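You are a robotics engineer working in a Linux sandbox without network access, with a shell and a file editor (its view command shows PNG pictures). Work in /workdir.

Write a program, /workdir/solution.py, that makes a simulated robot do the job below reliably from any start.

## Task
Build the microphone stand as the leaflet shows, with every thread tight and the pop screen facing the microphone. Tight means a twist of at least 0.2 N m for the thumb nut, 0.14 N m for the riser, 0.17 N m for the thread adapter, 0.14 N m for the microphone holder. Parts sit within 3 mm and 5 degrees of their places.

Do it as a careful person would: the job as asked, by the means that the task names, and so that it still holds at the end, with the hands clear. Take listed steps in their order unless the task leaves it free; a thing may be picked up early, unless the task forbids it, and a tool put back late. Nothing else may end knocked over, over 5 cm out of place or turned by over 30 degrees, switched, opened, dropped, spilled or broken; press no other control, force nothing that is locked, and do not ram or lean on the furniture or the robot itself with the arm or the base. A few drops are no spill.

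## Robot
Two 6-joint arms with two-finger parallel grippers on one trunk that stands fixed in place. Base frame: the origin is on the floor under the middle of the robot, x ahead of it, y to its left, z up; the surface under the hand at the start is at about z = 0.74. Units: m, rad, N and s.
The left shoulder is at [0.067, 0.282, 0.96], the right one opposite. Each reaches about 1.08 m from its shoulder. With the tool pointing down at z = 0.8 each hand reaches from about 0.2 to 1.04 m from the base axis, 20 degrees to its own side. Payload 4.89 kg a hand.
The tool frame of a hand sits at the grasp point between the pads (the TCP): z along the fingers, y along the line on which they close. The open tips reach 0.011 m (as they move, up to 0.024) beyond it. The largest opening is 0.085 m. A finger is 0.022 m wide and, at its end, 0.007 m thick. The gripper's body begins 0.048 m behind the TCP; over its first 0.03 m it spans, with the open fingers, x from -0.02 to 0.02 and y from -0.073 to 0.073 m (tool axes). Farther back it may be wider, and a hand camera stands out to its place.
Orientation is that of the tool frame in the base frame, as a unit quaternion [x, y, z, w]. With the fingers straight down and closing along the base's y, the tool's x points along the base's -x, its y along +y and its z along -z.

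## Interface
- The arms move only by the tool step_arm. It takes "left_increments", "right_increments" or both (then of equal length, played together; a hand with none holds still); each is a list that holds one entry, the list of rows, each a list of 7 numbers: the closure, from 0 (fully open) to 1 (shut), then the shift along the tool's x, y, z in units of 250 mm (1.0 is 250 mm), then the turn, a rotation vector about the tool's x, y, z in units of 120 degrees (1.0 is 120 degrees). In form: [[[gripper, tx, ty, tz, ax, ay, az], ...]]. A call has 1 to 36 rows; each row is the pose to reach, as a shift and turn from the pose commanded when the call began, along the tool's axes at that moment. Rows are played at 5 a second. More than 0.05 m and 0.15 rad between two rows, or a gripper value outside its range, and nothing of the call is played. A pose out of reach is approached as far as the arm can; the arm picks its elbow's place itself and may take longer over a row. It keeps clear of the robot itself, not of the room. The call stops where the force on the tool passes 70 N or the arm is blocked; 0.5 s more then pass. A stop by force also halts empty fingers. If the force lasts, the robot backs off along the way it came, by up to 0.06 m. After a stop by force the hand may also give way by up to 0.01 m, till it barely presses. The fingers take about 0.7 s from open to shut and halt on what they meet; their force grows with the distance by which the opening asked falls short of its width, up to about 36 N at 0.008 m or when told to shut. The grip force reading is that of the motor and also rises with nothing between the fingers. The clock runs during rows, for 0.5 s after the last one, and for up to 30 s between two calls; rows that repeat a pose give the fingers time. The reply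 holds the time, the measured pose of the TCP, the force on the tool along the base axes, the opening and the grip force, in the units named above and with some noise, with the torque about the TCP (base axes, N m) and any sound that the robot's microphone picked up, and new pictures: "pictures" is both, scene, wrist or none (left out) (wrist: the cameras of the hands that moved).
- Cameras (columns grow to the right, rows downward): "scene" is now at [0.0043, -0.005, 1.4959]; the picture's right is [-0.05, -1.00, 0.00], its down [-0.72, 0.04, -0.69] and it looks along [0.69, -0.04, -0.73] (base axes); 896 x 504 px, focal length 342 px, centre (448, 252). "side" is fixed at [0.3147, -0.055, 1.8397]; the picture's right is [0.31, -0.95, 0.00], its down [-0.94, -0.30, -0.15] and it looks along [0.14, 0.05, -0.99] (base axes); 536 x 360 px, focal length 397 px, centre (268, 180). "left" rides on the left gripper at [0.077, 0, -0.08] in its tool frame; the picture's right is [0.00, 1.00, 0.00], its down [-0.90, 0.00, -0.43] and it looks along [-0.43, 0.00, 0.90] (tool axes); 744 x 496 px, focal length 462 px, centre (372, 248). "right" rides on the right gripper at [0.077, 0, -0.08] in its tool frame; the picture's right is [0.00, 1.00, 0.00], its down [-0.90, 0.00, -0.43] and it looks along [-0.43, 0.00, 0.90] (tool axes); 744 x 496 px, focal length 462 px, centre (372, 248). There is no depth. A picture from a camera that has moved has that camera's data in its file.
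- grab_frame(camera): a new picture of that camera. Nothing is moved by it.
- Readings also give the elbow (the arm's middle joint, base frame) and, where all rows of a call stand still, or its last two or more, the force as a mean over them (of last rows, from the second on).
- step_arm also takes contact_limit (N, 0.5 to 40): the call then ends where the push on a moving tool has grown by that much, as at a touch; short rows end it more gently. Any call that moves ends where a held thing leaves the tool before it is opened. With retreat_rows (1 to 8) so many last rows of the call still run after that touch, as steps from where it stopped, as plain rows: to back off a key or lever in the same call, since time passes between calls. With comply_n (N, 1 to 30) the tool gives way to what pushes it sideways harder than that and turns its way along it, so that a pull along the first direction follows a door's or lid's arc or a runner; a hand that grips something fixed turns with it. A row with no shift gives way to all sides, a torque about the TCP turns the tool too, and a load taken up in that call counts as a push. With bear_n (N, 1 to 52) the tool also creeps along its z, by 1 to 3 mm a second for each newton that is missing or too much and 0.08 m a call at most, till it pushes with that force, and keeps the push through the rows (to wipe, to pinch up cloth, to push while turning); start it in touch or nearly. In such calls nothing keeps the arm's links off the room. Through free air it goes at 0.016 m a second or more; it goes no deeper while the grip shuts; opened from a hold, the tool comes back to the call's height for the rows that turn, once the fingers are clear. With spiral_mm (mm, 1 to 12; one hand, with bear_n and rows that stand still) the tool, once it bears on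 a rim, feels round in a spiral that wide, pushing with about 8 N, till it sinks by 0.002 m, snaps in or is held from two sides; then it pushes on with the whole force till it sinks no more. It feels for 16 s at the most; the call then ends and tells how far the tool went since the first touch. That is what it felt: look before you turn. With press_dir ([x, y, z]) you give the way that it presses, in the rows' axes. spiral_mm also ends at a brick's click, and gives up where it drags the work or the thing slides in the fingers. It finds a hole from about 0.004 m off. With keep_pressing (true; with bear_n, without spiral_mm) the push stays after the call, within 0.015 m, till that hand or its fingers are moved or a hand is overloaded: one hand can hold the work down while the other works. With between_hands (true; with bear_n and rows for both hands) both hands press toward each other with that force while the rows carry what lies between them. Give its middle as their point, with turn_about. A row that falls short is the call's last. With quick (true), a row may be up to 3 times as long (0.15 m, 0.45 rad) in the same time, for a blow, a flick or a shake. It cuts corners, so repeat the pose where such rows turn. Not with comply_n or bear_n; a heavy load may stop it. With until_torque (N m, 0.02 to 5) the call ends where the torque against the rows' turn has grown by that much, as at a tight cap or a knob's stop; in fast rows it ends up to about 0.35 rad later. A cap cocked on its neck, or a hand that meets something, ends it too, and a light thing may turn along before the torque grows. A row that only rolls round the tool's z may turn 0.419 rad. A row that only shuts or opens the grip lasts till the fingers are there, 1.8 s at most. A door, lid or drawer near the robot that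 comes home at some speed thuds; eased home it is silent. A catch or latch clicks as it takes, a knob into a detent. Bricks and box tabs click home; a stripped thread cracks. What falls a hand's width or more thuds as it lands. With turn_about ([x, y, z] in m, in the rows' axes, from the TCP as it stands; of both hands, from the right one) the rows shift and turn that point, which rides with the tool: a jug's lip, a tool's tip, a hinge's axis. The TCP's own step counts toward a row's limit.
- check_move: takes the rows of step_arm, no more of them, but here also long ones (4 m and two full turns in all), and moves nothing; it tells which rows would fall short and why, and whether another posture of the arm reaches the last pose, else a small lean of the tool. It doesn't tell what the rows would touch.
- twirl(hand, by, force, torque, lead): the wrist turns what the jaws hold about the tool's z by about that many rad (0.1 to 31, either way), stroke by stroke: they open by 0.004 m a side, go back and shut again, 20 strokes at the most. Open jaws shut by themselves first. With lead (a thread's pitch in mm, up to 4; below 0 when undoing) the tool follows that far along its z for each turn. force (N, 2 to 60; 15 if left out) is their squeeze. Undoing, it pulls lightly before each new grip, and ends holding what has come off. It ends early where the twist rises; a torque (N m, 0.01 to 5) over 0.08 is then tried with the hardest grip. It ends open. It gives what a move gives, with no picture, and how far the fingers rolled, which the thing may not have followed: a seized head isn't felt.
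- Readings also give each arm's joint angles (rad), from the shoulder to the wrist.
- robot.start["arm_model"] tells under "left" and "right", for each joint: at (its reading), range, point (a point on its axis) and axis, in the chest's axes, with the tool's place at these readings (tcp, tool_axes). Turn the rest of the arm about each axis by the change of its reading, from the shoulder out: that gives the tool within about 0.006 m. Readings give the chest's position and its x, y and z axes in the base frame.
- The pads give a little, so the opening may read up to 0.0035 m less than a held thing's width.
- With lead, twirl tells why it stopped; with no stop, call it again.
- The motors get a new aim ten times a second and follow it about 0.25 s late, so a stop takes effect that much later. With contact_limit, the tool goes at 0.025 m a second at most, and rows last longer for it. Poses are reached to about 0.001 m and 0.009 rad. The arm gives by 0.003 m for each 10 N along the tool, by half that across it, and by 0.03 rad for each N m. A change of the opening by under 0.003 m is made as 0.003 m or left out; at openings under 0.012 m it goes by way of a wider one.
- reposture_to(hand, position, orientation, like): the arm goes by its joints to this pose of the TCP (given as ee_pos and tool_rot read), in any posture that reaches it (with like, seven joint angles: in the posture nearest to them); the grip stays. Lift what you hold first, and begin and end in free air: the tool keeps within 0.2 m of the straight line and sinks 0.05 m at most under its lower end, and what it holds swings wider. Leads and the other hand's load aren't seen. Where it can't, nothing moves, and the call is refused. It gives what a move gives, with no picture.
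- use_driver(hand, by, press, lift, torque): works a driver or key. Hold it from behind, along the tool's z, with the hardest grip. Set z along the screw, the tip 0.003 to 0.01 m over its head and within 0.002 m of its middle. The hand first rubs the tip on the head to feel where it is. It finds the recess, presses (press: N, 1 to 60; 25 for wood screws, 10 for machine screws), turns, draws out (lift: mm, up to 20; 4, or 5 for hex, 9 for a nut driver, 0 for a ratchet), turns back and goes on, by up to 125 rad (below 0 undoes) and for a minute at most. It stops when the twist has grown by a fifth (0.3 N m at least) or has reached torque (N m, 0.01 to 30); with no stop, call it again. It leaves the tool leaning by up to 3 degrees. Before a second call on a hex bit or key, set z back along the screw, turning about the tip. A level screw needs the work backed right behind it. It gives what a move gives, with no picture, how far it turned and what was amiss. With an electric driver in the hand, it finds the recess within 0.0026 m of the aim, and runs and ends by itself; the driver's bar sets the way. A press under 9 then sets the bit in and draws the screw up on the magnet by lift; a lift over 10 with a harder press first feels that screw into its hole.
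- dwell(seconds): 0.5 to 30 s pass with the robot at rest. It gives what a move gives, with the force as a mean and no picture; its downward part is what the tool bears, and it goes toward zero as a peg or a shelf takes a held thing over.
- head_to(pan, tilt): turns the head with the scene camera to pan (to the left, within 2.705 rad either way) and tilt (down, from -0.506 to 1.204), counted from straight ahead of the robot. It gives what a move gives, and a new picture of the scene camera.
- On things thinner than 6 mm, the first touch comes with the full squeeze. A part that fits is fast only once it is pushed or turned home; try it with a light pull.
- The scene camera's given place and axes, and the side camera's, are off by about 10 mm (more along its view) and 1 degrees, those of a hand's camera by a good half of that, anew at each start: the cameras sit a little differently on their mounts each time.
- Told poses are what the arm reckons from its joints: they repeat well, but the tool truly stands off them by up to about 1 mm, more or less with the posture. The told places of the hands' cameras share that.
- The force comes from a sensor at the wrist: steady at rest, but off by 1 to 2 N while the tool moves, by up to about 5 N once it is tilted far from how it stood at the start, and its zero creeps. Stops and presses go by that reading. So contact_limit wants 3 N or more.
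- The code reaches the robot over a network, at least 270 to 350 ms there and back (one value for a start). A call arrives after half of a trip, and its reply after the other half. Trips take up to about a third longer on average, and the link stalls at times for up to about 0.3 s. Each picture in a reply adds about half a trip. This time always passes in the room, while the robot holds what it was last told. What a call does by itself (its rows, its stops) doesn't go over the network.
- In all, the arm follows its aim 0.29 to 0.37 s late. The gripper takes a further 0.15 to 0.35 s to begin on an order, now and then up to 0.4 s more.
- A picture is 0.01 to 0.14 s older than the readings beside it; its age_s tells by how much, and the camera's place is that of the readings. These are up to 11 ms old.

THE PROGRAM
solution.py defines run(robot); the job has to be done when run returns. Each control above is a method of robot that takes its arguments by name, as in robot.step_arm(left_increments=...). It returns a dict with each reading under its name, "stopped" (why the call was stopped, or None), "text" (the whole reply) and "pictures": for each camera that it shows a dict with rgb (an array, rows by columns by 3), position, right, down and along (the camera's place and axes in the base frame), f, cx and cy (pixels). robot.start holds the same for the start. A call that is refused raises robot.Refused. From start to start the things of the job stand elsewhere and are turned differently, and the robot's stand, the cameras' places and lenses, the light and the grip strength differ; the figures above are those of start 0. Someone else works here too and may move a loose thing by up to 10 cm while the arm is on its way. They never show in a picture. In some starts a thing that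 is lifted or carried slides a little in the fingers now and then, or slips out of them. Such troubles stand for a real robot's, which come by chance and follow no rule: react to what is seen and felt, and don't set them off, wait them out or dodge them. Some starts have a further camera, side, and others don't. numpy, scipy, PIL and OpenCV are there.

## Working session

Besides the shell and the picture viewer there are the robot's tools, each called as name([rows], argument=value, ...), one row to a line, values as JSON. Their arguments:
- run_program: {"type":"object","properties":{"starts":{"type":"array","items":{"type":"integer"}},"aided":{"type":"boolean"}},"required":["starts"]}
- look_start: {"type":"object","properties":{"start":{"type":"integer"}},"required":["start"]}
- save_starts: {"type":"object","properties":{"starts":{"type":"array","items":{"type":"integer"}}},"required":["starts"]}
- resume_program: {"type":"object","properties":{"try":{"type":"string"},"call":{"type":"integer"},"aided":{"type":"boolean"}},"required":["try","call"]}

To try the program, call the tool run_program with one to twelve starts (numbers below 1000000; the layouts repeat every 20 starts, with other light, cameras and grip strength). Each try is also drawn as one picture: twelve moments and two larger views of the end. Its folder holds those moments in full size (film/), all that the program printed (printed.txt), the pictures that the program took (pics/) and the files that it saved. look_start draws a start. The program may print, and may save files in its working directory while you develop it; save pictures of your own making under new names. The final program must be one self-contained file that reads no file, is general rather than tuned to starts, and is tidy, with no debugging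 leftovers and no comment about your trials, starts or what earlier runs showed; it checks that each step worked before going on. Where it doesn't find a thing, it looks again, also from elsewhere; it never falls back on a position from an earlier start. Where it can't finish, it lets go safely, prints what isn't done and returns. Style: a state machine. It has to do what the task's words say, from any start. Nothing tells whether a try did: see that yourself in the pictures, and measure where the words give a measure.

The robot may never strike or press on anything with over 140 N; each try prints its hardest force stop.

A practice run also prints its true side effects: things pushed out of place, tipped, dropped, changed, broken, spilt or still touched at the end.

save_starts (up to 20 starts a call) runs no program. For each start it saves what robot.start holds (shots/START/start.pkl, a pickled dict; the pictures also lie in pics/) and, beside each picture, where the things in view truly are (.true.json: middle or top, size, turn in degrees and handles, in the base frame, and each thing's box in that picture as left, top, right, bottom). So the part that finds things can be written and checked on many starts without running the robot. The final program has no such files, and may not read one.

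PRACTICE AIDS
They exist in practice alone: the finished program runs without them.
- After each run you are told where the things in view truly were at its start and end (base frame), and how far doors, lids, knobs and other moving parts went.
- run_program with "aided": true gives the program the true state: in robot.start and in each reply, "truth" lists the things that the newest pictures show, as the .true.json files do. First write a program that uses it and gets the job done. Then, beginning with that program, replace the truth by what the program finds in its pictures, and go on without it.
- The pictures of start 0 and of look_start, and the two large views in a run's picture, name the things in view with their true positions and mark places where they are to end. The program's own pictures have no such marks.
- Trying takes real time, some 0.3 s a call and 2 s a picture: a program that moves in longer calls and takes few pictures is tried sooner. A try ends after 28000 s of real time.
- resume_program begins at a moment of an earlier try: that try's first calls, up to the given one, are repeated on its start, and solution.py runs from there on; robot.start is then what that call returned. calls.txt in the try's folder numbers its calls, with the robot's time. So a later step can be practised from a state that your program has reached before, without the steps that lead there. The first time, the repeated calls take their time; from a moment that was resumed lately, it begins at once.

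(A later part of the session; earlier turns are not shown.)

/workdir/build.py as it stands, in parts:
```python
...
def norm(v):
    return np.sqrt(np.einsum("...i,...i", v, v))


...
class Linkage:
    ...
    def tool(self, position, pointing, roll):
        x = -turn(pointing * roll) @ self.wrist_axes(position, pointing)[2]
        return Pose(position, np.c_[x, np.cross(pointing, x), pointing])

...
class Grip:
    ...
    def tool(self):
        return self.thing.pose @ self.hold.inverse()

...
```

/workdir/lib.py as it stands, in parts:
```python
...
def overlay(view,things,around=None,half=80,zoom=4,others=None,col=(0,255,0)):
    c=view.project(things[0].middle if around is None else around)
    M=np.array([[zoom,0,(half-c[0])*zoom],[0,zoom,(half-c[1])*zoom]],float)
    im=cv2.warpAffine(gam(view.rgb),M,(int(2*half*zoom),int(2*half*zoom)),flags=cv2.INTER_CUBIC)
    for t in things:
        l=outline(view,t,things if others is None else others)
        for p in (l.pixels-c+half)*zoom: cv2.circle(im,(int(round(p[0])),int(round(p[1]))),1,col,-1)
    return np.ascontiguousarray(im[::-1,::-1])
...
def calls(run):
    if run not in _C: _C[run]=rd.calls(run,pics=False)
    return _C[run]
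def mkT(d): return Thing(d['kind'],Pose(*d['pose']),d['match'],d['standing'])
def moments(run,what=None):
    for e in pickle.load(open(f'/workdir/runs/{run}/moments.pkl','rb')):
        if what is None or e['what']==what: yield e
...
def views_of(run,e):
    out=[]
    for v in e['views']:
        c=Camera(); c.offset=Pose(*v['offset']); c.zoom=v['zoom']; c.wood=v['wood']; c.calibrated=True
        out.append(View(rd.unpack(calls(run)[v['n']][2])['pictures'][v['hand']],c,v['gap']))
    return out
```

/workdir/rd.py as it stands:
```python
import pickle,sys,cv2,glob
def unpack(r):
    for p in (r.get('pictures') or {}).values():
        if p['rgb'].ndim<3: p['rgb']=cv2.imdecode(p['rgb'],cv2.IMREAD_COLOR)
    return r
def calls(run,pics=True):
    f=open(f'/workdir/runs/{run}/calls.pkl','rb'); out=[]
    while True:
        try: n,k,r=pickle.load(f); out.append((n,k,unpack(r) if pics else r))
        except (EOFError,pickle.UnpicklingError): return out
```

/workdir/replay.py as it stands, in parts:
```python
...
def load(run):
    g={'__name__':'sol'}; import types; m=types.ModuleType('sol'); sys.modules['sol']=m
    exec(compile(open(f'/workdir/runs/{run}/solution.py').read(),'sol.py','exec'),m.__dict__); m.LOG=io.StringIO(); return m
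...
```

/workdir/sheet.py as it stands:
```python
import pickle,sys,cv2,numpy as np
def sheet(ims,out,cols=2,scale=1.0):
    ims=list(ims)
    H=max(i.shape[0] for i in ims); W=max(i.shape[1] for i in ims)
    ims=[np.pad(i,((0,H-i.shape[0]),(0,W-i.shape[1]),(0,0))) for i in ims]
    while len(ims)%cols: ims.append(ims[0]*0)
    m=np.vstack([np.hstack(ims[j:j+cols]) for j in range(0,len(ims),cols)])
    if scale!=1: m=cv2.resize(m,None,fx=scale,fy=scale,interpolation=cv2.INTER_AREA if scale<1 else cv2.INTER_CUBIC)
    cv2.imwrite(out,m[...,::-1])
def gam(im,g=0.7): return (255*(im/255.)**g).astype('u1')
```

```bash
cd /workdir && ls shots/0 start0 start0/pics; python3 - <<'E'
import json,glob
f=glob.glob('/workdir/start0/pics/*side*.json'); print(f)
for x in f:
    d=json.load(open(x)); print(str(d)[:600])
f=glob.glob('/workdir/shots/0/**/*side*.true.json',recursive=True); print(f)
d=json.load(open(f[0]))
for t in (d if isinstance(d,list) else d.get('things')): print({k:v for k,v in t.items() if k!='box'})
if isinstance(d,dict): print([k for k in d])
E
```

```text
shots/0:
pics
start.pkl

start0:
pics

start0/pics:
000_left.json
000_left.png
000_right.json
000_right.png
000_scene.json
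000_scene.png
000_side.json
000_side.png
['/workdir/start0/pics/000_side.json']
{'position': [0.3147, -0.055, 1.8397], 'right': [0.3063, -0.9519, 0.0], 'down': [-0.9413, -0.3028, -0.1492], 'along': [0.142, 0.0457, -0.9888], 'f': 396.7, 'cx': 268.0, 'cy': 180.0, 'age_s': 0.09}
['/workdir/shots/0/pics/000_side.true.json']
{'name': 'stand base', 'centre': [0.563, -0.035, 0.771], 'size': [0.156, 0.156, 0.062], 'yaw': -10.0, 'tilt': 0, 'foot_top_z': [0.74, 0.802]}
{'name': 'three-armed plate', 'centre': [0.712, 0.166, 0.763], 'size': [0.118, 0.105, 0.028], 'yaw': 179.0, 'tilt': 0, 'foot_top_z': [0.749, 0.777]}
{'name': 'rubber bush', 'centre': [0.581, 0.205, 0.755], 'size': [0.022, 0.021, 0.012], 'yaw': -2.0, 'tilt': 0, 'foot_top_z': [0.749, 0.761]}
{'name': 'rubber bush', 'centre': [0.592, 0.316, 0.755], 'size': [0.022, 0.021, 0.012], 'yaw': 163.0, 'tilt': 0, 'foot_top_z': [0.749, 0.761]}
{'name': 'load washer', 'centre': [0.51, 0.255, 0.758], 'size': [0.024, 0.023, 0.004], 'yaw': -90.0, 'tilt': 0, 'foot_top_z': [0.756, 0.76]}
{'name': 'rubber bush', 'centre': [0.603, 0.136, 0.755], 'size': [0.022, 0.021, 0.012], 'yaw': 28.0, 'tilt': 0, 'foot_top_z': [0.749, 0.761]}
{'name': 'rubber bush', 'centre': [0.561, 0.164, 0.755], 'size': [0.022, 0.021, 0.012], 'yaw': -166.0, 'tilt': 0, 'foot_top_z': [0.749, 0.761]}
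{'name': 'load washer', 'centre': [0.565, 0.255, 0.758], 'size': [0.024, 0.023, 0.004], 'yaw': -90.0, 'tilt': 0, 'foot_top_z': [0.756, 0.76]}
{'name': 'rubber bush', 'centre': [0.666, 0.244, 0.755], 'size': [0.022, 0.021, 0.012], 'yaw': 80.0, 'tilt': 0, 'foot_top_z': [0.749, 0.761]}
{'name': 'rubber bush', 'centre': [0.526, 0.371, 0.75], 'size': [0.022, 0.021, 0.012], 'yaw': -173.0, 'tilt': 90, 'foot_top_z': [0.736, 0.765]}
{'name': 'load washer', 'centre': [0.62, 0.255, 0.758], 'size': [0.024, 0.023, 0.004], 'yaw': -90.0, 'tilt': 0, 'foot_top_z': [0.756, 0.76]}
{'name': 'blue collar', 'centre': [0.518, -0.279, 0.758], 'size': [0.03, 0.029, 0.005], 'yaw': -90.0, 'tilt': 0, 'foot_top_z': [0.756, 0.761]}
{'name': 'grey microphone', 'centre': [0.502, -0.379, 0.798], 'size': [0.034, 0.034, 0.099], 'yaw': 1.0, 'tilt': 0, 'foot_top_z': [0.749, 0.848]}
{'name': 'blue windscreen', 'centre': [0.721, -0.333, 0.771], 'size': [0.05, 0.05, 0.044], 'yaw': -173.0, 'tilt': 0, 'foot_top_z': [0.749, 0.793]}
{'name': 'pop screen', 'centre': [0.698, -0.25, 0.865], 'size': [0.068, 0.014, 0.232], 'yaw': -90.0, 'tilt': 0, 'foot_top_z': [0.749, 0.981]}
{'name': 'thumb nut', 'centre': [0.675, 0.316, 0.756], 'size': [0.027, 0.026, 0.015], 'yaw': -91.0, 'tilt': 0, 'foot_top_z': [0.749, 0.764]}
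['time_s', 'things']
```

```bash
cd /workdir && cat > an15.py <<'E'
from lib import *
for run in ['012_start0','012_start17','012_start11','012_start5']:
    C=calls(run); prev=None
    for n,(name,k,r) in enumerate(C):
        ts=r.get('truth') or []
        if isinstance(ts,dict): ts=ts.get('things',[])
        p=[t for t in ts if t.get('name')=='pop screen']
        if not p or 'refused' in r: continue
        h='right'; g=r[h+'_finger_gap']*1e3; c=np.array(p[0]['centre'])*1e3
        if prev and prev[0]<7.5 and g>7.5:
            R=Rotation.from_quat(r[h+'_tool_rot']).as_matrix()
            nx=[t for t in (C[n+2][2].get('truth') or []) if t.get('name')=='pop screen']
            print(run,n,'gap %.1f'%g,'tilt',prev[2],'->',p[0]['tilt'],nx and nx[0]['tilt'],'shift in tool',R.T@(c-prev[1]),R.T@(np.array(nx[0]['centre'])*1e3-prev[1]) if nx else '','F',R.T@np.array(prev[3]), 'lean',(R[:2,2]*1e3))
        prev=(g,c,p[0]['tilt'],r[h+'_force'])
E
python3 an15.py
```

```text
012_start0 32 gap 16.0 tilt 0 -> 2 2 shift in tool [ 4.11  0.33 -0.01] [ 4.11  0.33 -0.01] F [-0.03 -0.2  -0.4 ] lean [-4.15 -1.66]
012_start0 47 gap 16.0 tilt 0 -> 3 3 shift in tool [-5.43 -2.13 -0.02] [-5.43 -2.13 -0.02] F [-0.33 -0.75 -0.6 ] lean [-1.83  2.16]
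012_start0 60 gap 10.0 tilt 1 -> 0 0 shift in tool [ 0.99 -0.15 -0.  ] [ 0.99 -0.15 -0.  ] F [-0.15  0.33 -0.8 ] lean [0.3  3.99]
012_start0 74 gap 16.0 tilt 0 -> 2 2 shift in tool [1.45 2.81 1.  ] [ 1.19 -5.25  1.02] F [0.54 0.22 0.4 ] lean [-4.14 -1.68]
012_start0 88 gap 16.0 tilt 0 -> 3 3 shift in tool [ 3.58 -2.68  0.02] [ 3.58 -2.68  0.02] F [-0.26  0.24 -0.9 ] lean [-2.53 -5.8 ]
012_start0 104 gap 10.0 tilt 0 -> 1 1 shift in tool [-3.13 -0.47 -0.01] [-4.11 -0.3  -0.01] F [-0.36 -0.34 -0.4 ] lean [-1.82  2.17]
012_start0 120 gap 16.0 tilt 0 -> 3 3 shift in tool [ 3.76 -1.7  -0.01] [ 3.76 -1.7  -0.01] F [ 0.06 -0.21  0.3 ] lean [ 1.81 -2.17]
012_start0 137 gap 16.0 tilt 1 -> 2 2 shift in tool [4.11 0.29 0.08] [4.11 0.29 0.08] F [-0.1   0.53 -0.4 ] lean [-19.75   3.73]
012_start0 150 gap 10.0 tilt 0 -> 0 0 shift in tool [-0.98  0.17 -0.  ] [-0.98  0.17 -0.  ] F [ 0.  -0.  -2.4] lean [-1.99  0.17]
012_start17 32 gap 16.0 tilt 0 -> 3 3 shift in tool [ 3.75 -1.98  0.01] [ 3.75 -1.98  0.01] F [ 0.38 -0.2  -1.1 ] lean [ 0.3  -1.98]
012_start17 90 gap 20.8 tilt 0 -> 1 1 shift in tool [ 0.68  3.09 -0.  ] [ 0.68  3.09 -0.  ] F [ 0.26  0.53 -0.7 ] lean [-19.64  -7.05]
012_start17 107 gap 16.0 tilt 0 -> 2 2 shift in tool [ 4.41 -0.72  0.01] [ 4.41 -0.72  0.01] F [ 0.1   0.03 -0.4 ] lean [ 0.9  -5.93]
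012_start17 120 gap 10.0 tilt 1 -> 0 2 shift in tool [-0.95 -0.3  -0.  ] [-5.68  1.34 -0.02] F [-0.47  0.16 -0.7 ] lean [-3.95 -0.62]
012_start17 138 gap 16.0 tilt 1 -> 2 2 shift in tool [ 4.11 -2.85  1.  ] [ 4.11 -2.85  1.  ] F [ 0.03 -0.1  -0.1 ] lean [ 2.29 -1.66]
012_start17 151 gap 16.0 tilt 0 -> 2 2 shift in tool [-4.41  0.72 -0.01] [-4.41  0.72 -0.01] F [ 0.32 -0.01 -0.6 ] lean [-4.25  1.38]
012_start17 166 gap 10.0 tilt 0 -> 0 1 shift in tool [0. 0. 0.] [-0.62  1.9   0.01] F [ 0.19 -0.25 -0.4 ] lean [-2.92  5.61]
012_start17 182 gap 16.0 tilt 0 -> 3 3 shift in tool [-3.23 -3.1  -0.02] [-3.52 -2.14 -0.02] F [ 0.58 -0.14 -1.8 ] lean [-5.93 -0.9 ]
012_start17 199 gap 16.0 tilt 2 -> 2 2 shift in tool [-0.33 -2.21  0.  ] [-0.33 -2.21  0.  ] F [-0.29 -0.73 -0.5 ] lean [ 0.31 -1.97]
012_start17 212 gap 10.0 tilt 0 -> 0 1 shift in tool [-0.95 -0.31  0.  ] [ 2.21 -0.33 -0.  ] F [ 0.12 -0.38 -0.5 ] lean [1.97 0.31]
012_start11 32 gap 16.0 tilt 0 -> 2 2 shift in tool [1.35 2.86 0.  ] [0.47 3.97 0.01] F [-0.27  0.34 -1.9 ] lean [-2.12 -1.88]
012_start11 48 gap 16.0 tilt 0 -> 0 0 shift in tool [-0.99  0.13  0.  ] [0. 0. 0.] F [ 0.11 -0.72 -0.2 ] lean [ 1.87 -2.12]
012_start11 63 gap 10.0 tilt 0 -> 2 2 shift in tool [ 2.85 -1.37  0.01] [ 3.84 -1.5   0.01] F [-0.83 -0.2  -0.5 ] lean [-2.25 -3.87]
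012_start11 81 gap 16.0 tilt 0 -> 2 2 shift in tool [4.11 0.51 1.96] [4.11 0.51 1.96] F [-0.05 -0.5   0.5 ] lean [10.1  1.4]
012_start11 96 gap 16.0 tilt 0 -> 1 2 shift in tool [-0.22 -1.99  0.  ] [-0.44 -3.98  0.01] F [-0.24  0.53 -0.4 ] lean [-4.11 -1.78]
012_start11 109 gap 10.0 tilt 0 -> 1 2 shift in tool [ 0.99 -0.13  0.  ] [5.09 0.35 0.01] F [ 0.26 -0.34 -0.5 ] lean [-2.25 -3.86]
012_start11 125 gap 16.0 tilt 0 -> 0 0 shift in tool [ 0.86 -1.12  0.01] [ 0.86 -1.12  0.01] F [-0.46 -0.45 -0.4 ] lean [-6.25 -3.6 ]
012_start11 149 gap 16.0 tilt 0 -> 1 1 shift in tool [-1.98  0.27 -0.01] [-1.98  0.27 -0.01] F [-0.01 -0.1  -1.2 ] lean [-3.86  2.26]
012_start11 162 gap 10.0 tilt 0 -> 1 0 shift in tool [ 1.11  0.87 -0.  ] [-0.99  0.12 -0.  ] F [-0.33 -0.26 -0.7 ] lean [-0.12 -2.  ]
012_start5 35 gap 15.9 tilt 0 -> 2 2 shift in tool [5.1  0.08 0.98] [5.1  0.08 0.98] F [-0.26  0.26  0.7 ] lean [-1.07 10.14]
012_start5 50 gap 15.9 tilt 0 -> 1 0 shift in tool [-0.7   2.12  0.01] [-0.15 -0.99 -0.  ] F [-0.07  0.21 -0.2 ] lean [2.14 1.85]
012_start5 63 gap 9.9 tilt 1 -> 1 1 shift in tool [-2.95  0.53  0.01] [ 0.18  0.98 -0.  ] F [ 0.08 -0.12 -0.1 ] lean [ 3.63 -4.34]
012_start5 81 gap 15.9 tilt 1 -> 0 0 shift in tool [-0.15 -0.99  0.  ] [-0.15 -0.99  0.  ] F [-0.44 -0.24 -0.3 ] lean [ 2.   -0.15]
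012_start5 94 gap 15.9 tilt 0 -> 2 2 shift in tool [-5.1  -0.14  0.01] [-5.1  -0.14  0.01] F [ 0.02  0.1  -0.5 ] lean [ 1.99 -0.17]
012_start5 109 gap 9.9 tilt 0 -> 2 2 shift in tool [ 3.12  0.49 -0.  ] [ 4.11  0.32 -0.01] F [-0.43 -0.13 -0.4 ] lean [2.16 1.83]
012_start5 123 gap 15.9 tilt 0 -> 0 0 shift in tool [-0.01  0.    1.  ] [-0.01  0.    1.  ] F [-0.99  0.15  0.09] lean [-5.98  0.46]
012_start5 140 gap 15.9 tilt 1 -> 3 3 shift in tool [-3.66  2.58 -0.01] [-3.81  1.59 -0.01] F [ 0.82  0.08 -0.1 ] lean [-1.99  0.15]
012_start5 159 gap 9.9 tilt 2 -> 2 2 shift in tool [-0.16 -0.99 -0.  ] [-0.16 -0.99 -0.  ] F [ 0.4   0.65 -0.7 ] lean [2.31 3.83]
```

```bash
cd /workdir && cat replay.py grab.py ed.py; sed -n '/^def fit_pose/,/^def agreement/p' src/c_vision.py; sed -n '/^def agreement/,/^def calib/p' src/c_vision.py
```

```text
"""replays a recorded run through the solution that ran it; hook(name,fn) wraps functions"""
import sys,io,pickle,numpy as np,rd,contextlib
class Done(Exception): pass
class Robot:
    class Refused(Exception): pass
    def __init__(s,run,stop=10**9):
        s.c=rd.calls(run,pics=False); s.start=rd.unpack(s.c[0][2]); s.n=0; s.t=0; s.stop=stop
    def __getattr__(s,name):
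        if name.startswith('__'): raise AttributeError(name)
        def f(**k):
            if s.n+1>=min(len(s.c),s.stop+1): raise Done
            s.n+=1; n,kk,r=s.c[s.n]
            assert n==name,(s.n,n,name)
            if 'refused' in r: raise s.Refused(r['refused'])
            s.t=r['t']; s.last=r; return rd.unpack(r)
        return f
def load(run):
    g={'__name__':'sol'}; import types; m=types.ModuleType('sol'); sys.modules['sol']=m
    exec(compile(open(f'/workdir/runs/{run}/solution.py').read(),'sol.py','exec'),m.__dict__); m.LOG=io.StringIO(); return m
def play(m,run,stop=10**9):
    r=Robot(run,stop)
    try: m.run(r)
    except Done: pass
    return m.JOB
"""replays a run and pickles the scene and views at every survey, load and seat sighting"""
import sys,pickle,copy,replay,numpy as np
run=sys.argv[1]; m=replay.load(run); out=[]
def P(p): return (p.p.copy(),p.R.copy())
def T(t): return dict(kind=t.kind,pose=P(t.pose),match=t.match,standing=t.standing)
def S(s): return dict(bench=(s.bench.height,s.bench.low,s.bench.high),base=T(s.base),fixtures={k:T(t) for k,t in s.fixtures.items()},loose=[T(t) for t in s.loose],done=s.done)
oi=m.View.__init__
def init(self,picture,camera,gap): oi(self,picture,camera,gap); self.n=m.ROBOT.n; self.hand=m.JOB.arm.name
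m.View.__init__=init
def V(v): return dict(n=v.n,hand=v.hand,gap=v.gap,offset=P(v.camera.offset),zoom=v.camera.zoom,wood=v.camera.wood)
def hook(owner,name,rec):
    old=getattr(owner,name)
    def new(*a,**k): out.append(dict(what=name,n=m.ROBOT.n,scene=S(m.JOB.scene),**rec(*a,**k))); return old(*a,**k)
    setattr(owner,name,new)
hook(m.Scene,'take_in',lambda s,views,c:dict(views=[V(v) for v in views],centre=c))
hook(m.Scene,'sight_seated',lambda s,view,step:dict(views=[V(v) for v in (view if isinstance(view,list) else [view])]))
hook(m.Scene,'sight_loose',lambda s,view,t:dict(views=[V(view)],thing=T(t)))
hook(m,'sight_load',lambda view,load,*a:dict(views=[V(view)],thing=T(load)))
replay.play(m,run); pickle.dump(out,open(f'/workdir/runs/{run}/moments.pkl','wb'))
def sub(f,*pairs):
    s=open('/workdir/src/'+f).read()
    for a,b in pairs:
        assert s.count(a)==1,(f,s.count(a),a)
        s=s.replace(a,b)
    open('/workdir/src/'+f,'w').write(s)
def between(f,a,b,new):
    s=open('/workdir/src/'+f).read()
    assert s.count(a)==1,(f,s.count(a),a)
    i=s.index(a); j=s.index(b,i+1) if b else len(s)
    open('/workdir/src/'+f,'w').write(s[:i]+new+s[j:])
def fit_pose(views, thing, others=(), spans=(8, 5, 3, 3, 2, 2), slack=(0.02,) * 3 + (0.5,) * 3, axes=np.eye(3)):
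    """Moves the thing onto the edges of the pictures.

    slack says how far it may be expected to be from where it is: three shifts of its middle and three
    turns, along the given axes.
    """
    stiffness = np.diag(3.0 / np.array(slack) ** 2)
    moved = np.zeros(6)
    for span in spans:
        normal, right = stiffness.copy(), -stiffness @ moved
        middle = thing.middle
        for view in views:
            points, gradient, offset, weight = edge_equations(view, thing, others, span)
            rows = np.c_[gradient @ axes, np.cross(points - middle, gradient) @ axes]
            normal += rows.T @ (rows * weight[:, None])
            right += rows.T @ (offset * weight)
        step = np.linalg.solve(normal, right)
        moved += step
        thing.pose = thing.pose.turned(turn(axes @ step[3:]), middle).shifted(axes @ step[:3])
    return thing
def agreement(views, thing, others=(), tolerance=1.0):
    """Share of the thing's expected edges that the pictures show, and how many were expected."""
    hits = total = 0.0
    for view in views:
        line = outline(view, thing, others)
        if len(line.points):
            offset, clarity = find_edges(view, line, 2.0)
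            hits += (line.weights * clarity * np.exp(-0.5 * (offset / tolerance) ** 2)).sum()
            total += line.weights.sum()
    return hits / max(total, 1e-9), total


def tone_share(view, thing, others=()):
    """Share of a part's unhidden surface that the picture shows in its tone."""
    points = thing.skin[view.shows(view.project(thing.skin))]
    for other in others:
        if other is not thing:
            points = points[~other.shape.hides(other.pose.to_local(points), other.pose.to_local(view.pose.p))]
    return (view.read(view.tones[PARTS[thing.kind].tone], view.project(points)) > 0.3).sum() / max(len(points), 1)


def fit_pose(views, thing, others=(), spans=(8, 5, 3, 3, 2, 2), slack=(0.02,) * 3 + (0.5,) * 3, axes=np.eye(3)):
    """Moves the thing onto the edges of the pictures.

    slack says how far it may be expected to be from where it is: three shifts of its middle and three
    turns, along the given axes.
    """
    stiffness = np.diag(3.0 / np.array(slack) ** 2)
    moved = np.zeros(6)
    for span in spans:
        normal, right = stiffness.copy(), -stiffness @ moved
        middle = thing.middle
        for view in views:
            points, gradient, offset, weight = edge_equations(view, thing, others, span)
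            rows = np.c_[gradient @ axes, np.cross(points - middle, gradient) @ axes]
            normal += rows.T @ (rows * weight[:, None])
            right += rows.T @ (offset * weight)
        step = np.linalg.solve(normal, right)
        moved += step
        thing.pose = thing.pose.turned(turn(axes @ step[3:]), middle).shifted(axes @ step[:3])
    return thing
```

```bash
cd /workdir && for s in 7 8 9; do echo "=== $s"; grep -E '!!|load |END' runs/012_start$s/log.txt | cut -c1-150; done; grep -B12 -A6 '!!' runs/012_start9/log.txt | cut -c1-170 | head -120
```

```text
=== 7
   load [0. 0. 0.] tilt [0. 0. 0.] m 0.0 SAME at [ 0.3  0.  27.9] 
   load [-0.1 -0.  -0. ] tilt [-0. -0. -0.] m 0.93  at [-0.  -0.  27.5] TRUE [ 0.6  0.3 -0.2]
   load [0. 0. 0.] tilt [0. 0. 0.] m 0.0 SAME at [-0.4  0.  27.8] 
   load [-0.5 -0.   0.2] tilt [ 0.   0.  -0.2] m 0.84  at [ 0.  -0.  32.7] 
   load [0. 0. 0.] tilt [0. 0. 0.] m 0.0 SAME at [ 0.1  0.  27.2] 
   load [0. 0. 0.] tilt [0. 0. 0.] m 0.0 SAME at [ 0.   0.  27.4] 
   load [3.3 0.5 8.7] tilt [ 0.  0. -0.] m 0.37  at [ 3.1  0.5 35.9] TRUE [-4.8 -0.2  9.8]
   load [2.2 0.6 8.8] tilt [-0.  0.  0.] m 0.32  at [ 5.3  1.1 44.8] TRUE [-5.1 -0.2 11.2]
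   load [0. 0. 0.] tilt [0. 0. 0.] m 0.32 SAME at [ 5.3  1.1 44.8] 
   load [-0.   0.1  0.1] tilt [-0.  0.  0.] m 0.71  at [-0.1  0.1 22.5] TRUE [-0.4 -0.5 -0.3]
   load [-0.2  0.   0.1] tilt [-0.  0.  0.] m 0.82  at [-0.6  0.  22.6] TRUE [0.7 0.4 0. ]
   load [0.1 0.1 0.1] tilt [-0.  0.  0.] m 0.72  at [-0.3  0.1 23. ] TRUE [-0.5 -0.1  0.3]
END t486 10
=== 8
   load [0. 0. 0.] tilt [0. 0. 0.] m 0.0 SAME at [ 0.1  0.  27.2] 
   load [0. 0. 0.] tilt [0. 0. 0.] m 0.0 SAME at [-0.4  0.  27.3] 
   load [0. 0. 0.] tilt [0. 0. 0.] m 0.0 SAME at [ 0.3  0.  27.1] 
   load [-0.3 -0.  -0. ] tilt [ 0.  -0.  -0.1] m 0.82  at [ 0.  -0.  32.5] 
   load [0. 0. 0.] tilt [0. 0. 0.] m 0.0 SAME at [ 0.3  0.  26.7] 
   load [0. 0. 0.] tilt [0. 0. 0.] m 0.0 SAME at [-0.2  0.  27.5] 
   load [0. 0. 0.] tilt [0. 0. 0.] m 0.0 SAME at [ 0.3  0.  27.7] 
   load [-0.2  0.1  0.1] tilt [ 0.  0. -0.] m 0.75  at [-0.2  0.1 22.6] TRUE [-0.5 -0.6  1.2]
   load [0.3 0.1 0.1] tilt [-0.  0.  0.] m 0.74  at [ 0.3  0.1 23. ] TRUE [0.  0.4 0.9]
   load [-0.1 -0.   0.1] tilt [-0.  0.  0.] m 0.72  at [-0.3 -0.  22. ] TRUE [-0.7 -0.2  1.3]
END t461 10
=== 9
   load [0. 0. 0.] tilt [0. 0. 0.] m 0.0 SAME at [ 0.2  0.  27.7] 
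!! #33 TROUBLE in mount: the bush didn't go onto its place
!! #35 TROUBLE in recover: the bush has slipped out of the fingers
!! #41 TROUBLE in verify: the bush isn't on its place
   load [0.1 0.  0.1] tilt [ 0.  0. -0.] m 0.77  at [ 1.8  0.  26.6] TRUE [ 0.5 -0.  -0. ]
   load [0. 0. 0.] tilt [0. 0. 0.] m 0.0 SAME at [-0.1  0.  27.3] 
   load [0. 0. 0.] tilt [0. 0. 0.] m 0.0 SAME at [-0.   0.  27.4] 
   load [0. 0. 0.] tilt [0. 0. 0.] m 0.0 SAME at [ 0.1  0.  27.1] 
   load [ 0.4  0.1 -0.5] tilt [-0. -0.  0.] m 0.71  at [ 0.2  0.1 32.1] 
   load [ 4.7 -0.6  8.4] tilt [ 0. -0.  0.] m 0.36  at [ 5.1 -0.6 36.4] TRUE [-2.4  0.4 10.7]
   load [0. 0. 0.] tilt [0. 0. 0.] m 0.36 SAME at [ 5.1 -0.6 36.4] 
!! #132 TROUBLE in verify: the bush isn't on its place
   load [0.3 0.5 8. ] tilt [-0. -0. -0.] m 0.45  at [ 0.3  0.5 36.1] TRUE [ 1.4 -0.6 -1. ]
   load [4.1 0.3 6.5] tilt [ 0. -0.  0.] m 0.43  at [ 4.3  0.8 42.6] TRUE [-1.7 -0.   1.1]
   load [-0.1  0.5 10.6] tilt [-0.  0. -0.] m 0.47  at [ 4.2  1.3 53.2] TRUE [ 2.4 -0.7 -3.2]
   load [0. 0. 0.] tilt [0. 0. 0.] m 0.0 SAME at [ 0.3 -0.  28.4] 
!! #171 TROUBLE in pick: the bush isn't where it was seen
   load [ 0.1 -0.   0.1] tilt [-0.  0.  0.] m 0.7  at [ 0.2 -0.  27.5] TRUE [ 1.3  0.6 -0. ]
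   load [0. 0. 0.] tilt [0. 0. 0.] m 0.0 SAME at [ 0.   0.  27.5] 
   load [0.1 0.2 0. ] tilt [-0.  0.  0.] m 0.78  at [-0.2  0.2 22.7] TRUE [ 1.4  0.1 -0.2]
   load [-0.3  0.1  0.1] tilt [ 0.  0. -0.] m 0.77  at [ 0.   0.1 23.1] TRUE [ 0.   0.7 -0.3]
   load [-0.3 -0.   0. ] tilt [-0.  0.  0.] m 0.63  at [-0.2 -0.  22.9] TRUE [ 0.3 -0.5 -0.2]
END t938 10
   survey 0.82,0.23 3 new bus:S0@0.874,0.386/85 bus:S0@0.815,0.211/85 bus:S0@0.749,0.152/84 bus:S0@0.753,0.202/84 bus:S0@0.877,0.324/83 bus:S0@0.863,0.134/83 pla:S0@0.885
#21 t112 PICK l 0:bush 
   plan bus:S0@0.877,0.324/83 cost 0.2 lean 0 roll -0.1 open 31 tip 3.0 
   loose True [-0.3  0.3  0. ] 0.0 m 0.81 of 0.83 tone 0.98
   grip 14.0 18.4 22.9 [0.3 0.1 0.5] [ 0.2 -0.1  0.8]
   feel False [ 0.2  0.2 -0.2] [ 0.5 -0.2 -0.3] gap 18
#27 t137 MOUNT l 0:bush 
   grip 20.0 19.6 0.1 [1.2 0.5 1.8] [0.2 0.2 0.4]
   base True  [ 0.3  0.4 -0. ] -0.21 m 0.8
   load [0. 0. 0.] tilt [0. 0. 0.] m 0.0 SAME at [ 0.2  0.  27.7] 
   feel False [ 0.  -0.2 -0.4] [ 0.1 -0.1  0.5] gap 20
   feel True [-0.3 -1.2 40.4] [ 0.2 -1.   0.3] gap 21
!! #33 TROUBLE in mount: the bush didn't go onto its place
#33 t155 RECOVER l 0:bush try 2
   feel False [0.1 1.3 0.6] [ 0.2 -0.2 -0.2] gap 20
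!! #35 TROUBLE in recover: the bush has slipped out of the fingers
#35 t160 RECOVER l 0:bush try 3
#36 t162 VERIFY l 0:bush try 3
   base True  [-0.1  0.2  0.1] 0.1 m 0.82
   seated 34.72 m 0.42 tone 0.87 col [0. 0.]
   base True  [0.2 0.2 0.2] 0.15 m 0.77
   seated 35.81 m 0.29 tone 0.76 col [0. 0.]
   base True  [-0.   0.1  0.1] -0.02 m 0.75
   seated None m 0.02 tone 0.08 col [0. 0.]
   base True  [ 0.1 -0.5 -0.3] -0.16 m 0.8
   seated None m 0.01 tone 0.09 col [0. 0.]
!! #41 TROUBLE in verify: the bush isn't on its place
#41 t188 RECOVER l 0:bush try 4
#42 t192 SEARCH l 0:bush try 4
   base True  [0.2 0.1 0.1] 0.13 m 0.82
   survey 0.72,-0.03 3 new bus:29@0.775,-0.045/86 | gone  | missing {}
#49 t229 PICK r 0:bush try 5
   plan bus:29@0.775,-0.045/86 cost 0.7 lean 19 roll 0.7 open 36 tip 2.0 -> 0.87,-0.04 tilt 0
--
   load [0. 0. 0.] tilt [0. 0. 0.] m 0.36 SAME at [ 5.1 -0.6 36.4] 
   feel False [-0.2  0.2 -0.6] [0.2 0.  0.4] gap 20
   feel True [-0.3  0.7 17.1] [0.1 1.4 1.3] gap 20
#127 t473 VERIFY l 4:bush 
   base True  [ 0.1 -0.2 -0.2] -0.01 m 0.84
   seated 14.83 m 0.45 tone 0.86 col [-0.1  0.6]
   base True  [0.4 0.2 0.2] 0.2 m 0.8
   seated 14.97 m 0.39 tone 0.69 col [-0.1  0.3]
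   base True  [-0.3  0.   0.1] -0.06 m 0.8
   seated None m 0.11 tone 0.44 col [-0.1  0.6]
   base True  [-0.  -0.4 -0.3] -0.12 m 0.84
   seated None m 0.21 tone 0.58 col [-0.2  0.6]
!! #132 TROUBLE in verify: the bush isn't on its place
#132 t499 RECOVER l 4:bush try 2
#133 t503 SEARCH l 4:bush try 2
   base True  [ 0.3  0.1 -0. ] 0.27 m 0.84
   survey 0.72,-0.03 3 new bus:31@0.775,-0.044/57 | gone  | missing {}
#139 t526 PICK l 4:bush try 3
   plan bus:S0@0.815,0.211/85 cost 0.3 lean 0 roll 0.9 open 31 tip 3.0 
--
#160 t599 MOUNT l 5:bush 
   grip 20.0 19.6 0.1 [ 1.4 -0.4  0.4] [0.4 0.1 0.6]
   base True  [ 0.  -0.5  0.2] 0.06 m 0.89
   load [0. 0. 0.] tilt [0. 0. 0.] m 0.0 SAME at [ 0.3 -0.  28.4] 
   feel False [ 0.2 -0.2  0.6] [0.2 0.4 0.2] gap 20
   feel False [ 0.1 -0.2  5.3] [-1.6  1.1 10.2] gap 21
#166 t618 VERIFY l 5:bush 
   base True  [0.  0.2 0.1] 0.05 m 0.89
   seated -0.34 m 0.81 tone 0.84 col [-0.1  0. ]
#168 t627 PICK r 6:bush 
   plan bus:31@0.775,-0.044/57 cost 0.2 lean 31 roll -0.1 open 36 tip 3.0 -> 0.88,-0.04 tilt 0
   loose False [-1.3 -0.8 -0.2] 2.95 m 0.23 of 0.57 tone 0.81
!! #171 TROUBLE in pick: the bush isn't where it was seen
#171 t636 RECOVER r 6:bush try 2
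#172 t639 SEARCH r 6:bush try 2
   base True  [ 1.4 -0.1 -0.8] 0.12 m 0.8
   survey 0.75,-0.05 3 new  | gone  | missing {'bush': 1}
#177 t659 SEARCH r 6:bush try 2
   base True  [-1.8 -0.3  0.3] -0.1 m 0.86
```

```bash
cd /workdir && for s in 0 17; do grep -A9 'MOUNT.*bush' runs/011_start$s/log.txt | grep -E 'MOUNT|load|feel|grip' | cut -c1-130 | head -24; done; grep -B3 -A9 'MOUNT.*bush' runs/012_start7/log.txt | grep -E 'MOUNT|load|feel|grip|seated' | cut -c1-130
```

```text
#27 t139 MOUNT l 0:bush 
   load [0.3 0.  0.1] tilt [-0.  0.  0.] m 0.53  at [ 0.4  0.  27.1]
   feel False [ 0.4 -0.4  0.3] [0.2 0.4 0.5] gap 21
#35 t173 MOUNT l 1:bush 
   load [-0.4  0.   0.1] tilt [ 0.  0. -0.] m 0.58  at [ 0.2  0.  27.9]
   feel False [0.1 0.4 0.2] [ 0.  -0.2  0.2] gap 22
#43 t205 MOUNT l 2:bush 
   load [-0.1  0.2  0.1] tilt [ 0.  0. -0.] m 0.56  at [-0.2  0.2 27.6]
   feel False [-0.   0.2  0.1] [-0.2 -0.1  0.7] gap 22
#77 t341 MOUNT l 4:bush 
   load [-0.3  0.5  0.1] tilt [-0.  0.  0.] m 0.49  at [ 0.   0.5 27.3]
   feel False [-0.2 -0.2 -0.2] [-0.9  0.3  0.1] gap 22
#87 t379 MOUNT l 5:bush 
   load [ 0.3 -0.1  0.1] tilt [-0.  0.  0.] m 0.54  at [ 0.2 -0.1 27.6]
   feel True [ 0.3 -0.1 22.1] [-0.5 -1.1 -0.6] gap 19
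   feel False [-0.1  0.2  0.1] [ 0.2 -0.6 -1.5] gap 19
#90 t389 MOUNT l 5:bush try 2
   load [-0.4 -0.3  0.1] tilt [ 0.  0. -0.] m 0.55  at [-0.2 -0.4 27.6]
   feel False [ 0.  -0.   0.1] [-1.   0.7  0.7] gap 21
#135 t558 MOUNT l 6:bush try 3
   load [-0.1 -0.3  0.1] tilt [-0.  0.  0.] m 0.58  at [ 0.1 -0.3 27.7]
   feel False [0.  0.  0.7] [-1.1 -2.5  0.8] gap 21
#27 t140 MOUNT l 0:bush 
   load [0.1 0.  0.1] tilt [ 0.  0. -0.] m 0.81  at [ 0.6  0.  27.2]
   feel False [ 0.1 -0.6  0.4] [-0.4  0.   1. ] gap 22
#37 t180 MOUNT l 1:bush 
   load [-0.3 -0.2  0. ] tilt [-0.  0.  0.] m 0.59  at [ 0.1 -0.2 27.3]
   feel True [ 0.3 -0.4 40.3] [-0.4  0.4 -0.4] gap 20
   feel False [-0.6  0.4 -0.3] [-0.5  0.1 -0.1] gap 21
#40 t193 MOUNT l 1:bush try 2
   load [-0.2  0.3 -2.5] tilt [-0. -0. -0.] m 0.9  at [-0.1  0.1 24.8]
   feel False [ 0.2  0.1 -0.2] [-0.4 -0.5  2. ] gap 21
#48 t221 MOUNT l 2:bush 
   load [ 0.2 -0.3  0.1] tilt [-0.  0.  0.] m 0.55  at [ 0.6 -0.3 27. ]
   feel False [ 0.  -0.3  0.3] [-1.   0.2  1.6] gap 21
#68 t284 MOUNT l 4:bush 
   load [-2.  -0.2 -0. ] tilt [-0.  0.  0.] m 0.66  at [-1.6 -0.2 27.1]
   feel True [-0.1  0.1 20.5] [-1.   0.3  0.8] gap 18
   feel False [0.  0.1 0.1] [-0.6  0.3  0.1] gap 18
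#72 t303 MOUNT l 4:bush try 2
   load [-0.1  0.2  0. ] tilt [ 0. -0.  0.] m 0.65  at [-1.7 -0.  27.1]
   feel True [-0.5 -0.  20.4] [-1.6  0.   1.3] gap 18
   feel False [-0.1  0.3 -0.3] [-0.5  0.2 -0.3] gap 18
#75 t311 MOUNT l 4:bush try 3
   load [ 0.  0. -0.] tilt [ 0. -0.  0.] m 0.64  at [-1.7  0.  27.1]
   feel True [ 0.1 -0.5 20.7] [-1.1 -0.4  1.8] gap 18
   grip 14.0 18.4 19.1 [ 0.2 -0.3  0.6] [-0.6 -0.5  1.8]
   feel False [-0.2 -0.2  0.1] [-0.3 -0.2 -0.2] gap 18
#27 t141 MOUNT l 0:bush 
   grip 20.0 20.0 0.1 [0.7 0.4 0.4] [-0.5 -0.6  0.1]
   load [0. 0. 0.] tilt [0. 0. 0.] m 0.0 SAME at [ 0.3  0.  27.9] 
   feel False [-0.3  0.5  0.4] [-0.6  0.3  0.2] gap 20
   feel False [ 0.1 -0.2  4.3] [-1.8  0.4  9.8] gap 22
   seated 0.44 m 0.82 tone 0.98 col [0. 0.]
   grip 14.0 21.6 31.8 [0.1 0.2 0.2] [-0.2  0.   0.5]
   feel False [0.2 0.4 0. ] [-0.3 -0.2 -0.1] gap 22
#38 t181 MOUNT l 1:bush 
   grip 20.0 21.6 7.6 [-0.  -0.5 -1.1] [-0.2 -0.4 -0.1]
   load [-0.1 -0.  -0. ] tilt [-0. -0. -0.] m 0.93  at [-0.  -0.  27.5] TRUE [ 0.6  0.3 -0.2]
   feel False [0.2 0.6 0.1] [ 0.  -0.6  0.2] gap 22
   feel False [0.1 0.3 0.6] [ 0.  -0.2  0.4] gap 22
   seated -0.39 m 0.78 tone 0.96 col [0. 0.]
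   grip 14.0 18.4 20.5 [-0.2  0.3  0.6] [-0.4  0.   0.4]
   feel False [0.1 0.2 0.2] [ 0.1 -0.6 -0.7] gap 18
#49 t217 MOUNT l 2:bush 
   grip 20.0 19.6 0.0 [ 0.4 -0.7 -0.3] [-0.3  0.   0. ]
   load [0. 0. 0.] tilt [0. 0. 0.] m 0.0 SAME at [-0.4  0.  27.8] 
   feel False [ 0.   0.1 -0.1] [-0.5 -0.3  0.9] gap 20
   feel False [-0.1 -0.   1.6] [-1.  -0.2  5.3] gap 21
   seated 0.26 m 0.79 tone 0.95 col [0. 0.]
   grip 14.0 18.4 19.2 [ 0.4 -0.4 -0. ] [-0.3 -0.7  0.7]
   feel False [ 0.2 -0.4  0.1] [ 0.2 -0.2 -0.5] gap 18
#73 t288 MOUNT l 4:bush 
   grip 20.0 20.4 0.0 [-0.1 -0.3  0.2] [-0.7 -0.1 -0.2]
   load [0. 0. 0.] tilt [0. 0. 0.] m 0.0 SAME at [ 0.1  0.  27.2] 
   feel False [ 0.3  0.1 -0.3] [-0.6  0.2  0.3] gap 20
   feel False [0.6 0.1 2. ] [-1.2 -0.7  4.2] gap 22
   seated -0.0 m 0.61 tone 0.89 col [ 0.3 -0.2]
   grip 14.0 19.2 21.4 [ 0.1 -0.1  0.2] [-0.3 -0.5  0. ]
   feel False [-0.5 -0.2 -0.2] [-0.4 -0.5 -0.7] gap 19
#84 t326 MOUNT l 5:bush 
   grip 20.0 20.4 0.0 [0.8 0.5 0.2] [-0.4  0.2 -0.7]
   load [0. 0. 0.] tilt [0. 0. 0.] m 0.0 SAME at [ 0.   0.  27.4] 
   feel False [ 0.7  0.3 -0.4] [-0.1  0.1 -0.1] gap 20
   feel False [ 0.7 -0.1  1.7] [-1.1 -0.3  3.7] gap 22
   seated -0.31 m 0.59 tone 0.81 col [-0.1  0.5]
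   grip 14.0 19.2 21.2 [ 0.6  0.2 -0. ] [-0.4 -0.3 -0.2]
   feel False [ 0.6  0.2 -0.5] [-0.2 -0.2 -1. ] gap 19
#95 t360 MOUNT l 6:bush 
   grip 20.0 20.4 0.0 [ 1.6  0.2 -1.1] [ 0.   0.  -0.2]
   load [3.3 0.5 8.7] tilt [ 0.  0. -0.] m 0.37  at [ 3.1  0.5 35.9] TRUE [-4.8 -0.2  9.8]
   load [2.2 0.6 8.8] tilt [-0.  0.  0.] m 0.32  at [ 5.3  1.1 44.8] TRUE [-5.1 -0.2 11.2]
   load [0. 0. 0.] tilt [0. 0. 0.] m 0.32 SAME at [ 5.3  1.1 44.8] 
   feel False [ 0.  -0.2 -0.2] [-0.5 -0.6  0.4] gap 20
   feel True [-0.8  0.6  7.6] [-0.4 -0.3 -0.2] gap 20
```

```bash
cd /workdir && sed -i 's|^def load(run):|def load(run):\n    import os; os.chdir(f"/workdir/runs/{run}")|' replay.py && (time python3 grab.py 012_start7) 2>&1 | tail -3 & cd /workdir; sleep 1; (time python3 grab.py 012_start9) 2>&1 | tail -3; wait; ls /workdir/runs/012_start9
```

```text
real	0m42.969s
user	0m42.603s
sys	0m0.176s
real	1m25.367s
user	1m24.458s
sys	0m0.458s
calls.pkl
calls.txt
film
film.png
log.txt
moments.pkl
pics
printed.txt
solution.py
times.txt
```

```bash
cd /workdir && cat > an16.py <<'E'
from lib import *
run='012_start7'; ims=[]
for e in list(moments(run,'sight_load'))[:8]:
    v=views_of(run,e)[0]; t=mkT(e['thing']); t.pose=v.tool@t.pose
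    ims.append(overlay(v,[t],half=70,zoom=2.5))
im=np.vstack([np.hstack(ims[:4]),np.hstack(ims[4:8])]); cv2.imwrite('v.png',im[...,::-1])
C=calls(run)
for n in list(range(25,34))+list(range(47,55)):
    name,k,r=C[n]; ts=[t for t in r.get('truth') or [] if t['name']=='rubber bush']; p=np.array(r['left_ee_pos'])
    t=min(ts,key=lambda t:norm(np.array(t['centre'])-p))
    print(n,round(r['t'],1),p*1e3,'gap %.1f'%(r['left_finger_gap']*1e3),r['left_grip_force'],np.array(t['centre'])*1e3,t['size'],t['tilt'],r['stopped'],[l for l in r['text'].split('\n') if 'sound' in l or 'heard' in l])
E
python3 an16.py
```

```text
25 135.7 [409.4 134.9 776.7] gap 31.6 0.1 [410. 135. 755.] [0.022, 0.021, 0.012] 0 None []
26 137.9 [409.3 134.9 777. ] gap 18.4 19.1 [410. 135. 755.] [0.022, 0.021, 0.012] 0 None []
27 140.9 [408.9 135.  806.5] gap 18.4 18.8 [409. 135. 785.] [0.022, 0.021, 0.012] 0 None []
28 147.9 [606.9 -89.7 844.6] gap 18.4 19.6 [607. -90. 823.] [0.022, 0.021, 0.012] 0 None []
29 150.1 [606.9 -89.6 844.6] gap 20.0 0.1 [607. -90. 766.] [0.022, 0.021, 0.012] 0 None []
30 151.5 [607.  -89.6 844.6] gap 20.0 0.0 [607. -90. 766.] [0.022, 0.021, 0.012] 0 None []
31 153.8 [606.1 -89.4 838.6] gap 20.0 0.0 [607. -90. 766.] [0.022, 0.021, 0.012] 0 None []
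32 158.7 [606.5 -90.1 791.8] gap 21.6 5.2 [607. -90. 766.] [0.022, 0.021, 0.012] 0 None []
33 161.1 [606.5 -90.1 791.8] gap 31.2 0.0 [607. -90. 766.] [0.022, 0.021, 0.012] 0 None []
47 211.1 [519.  135.5 776.4] gap 31.2 0.1 [520. 135. 755.] [0.022, 0.021, 0.012] 0 None []
48 213.8 [519.  135.5 776.7] gap 18.4 20.5 [520. 135. 755.] [0.022, 0.021, 0.012] 0 None []
49 216.7 [519.3 135.4 806.3] gap 18.4 20.8 [521. 135. 785.] [0.022, 0.021, 0.012] 0 None []
50 219.7 [517.8 -60.5 843.7] gap 18.4 20.4 [519. -60. 822.] [0.022, 0.021, 0.012] 0 None []
51 222.0 [517.9 -60.3 843.8] gap 19.6 0.0 [519. -60. 766.] [0.022, 0.021, 0.012] 0 None []
52 223.4 [517.9 -60.3 843.8] gap 19.6 0.1 [519. -60. 766.] [0.022, 0.021, 0.012] 0 None []
53 225.5 [517.7 -59.8 838. ] gap 19.6 0.0 [519. -60. 766.] [0.022, 0.021, 0.012] 0 None []
54 230.2 [517.6 -59.9 789. ] gap 20.8 4.5 [519. -60. 766.] [0.022, 0.021, 0.012] 0 None []
```

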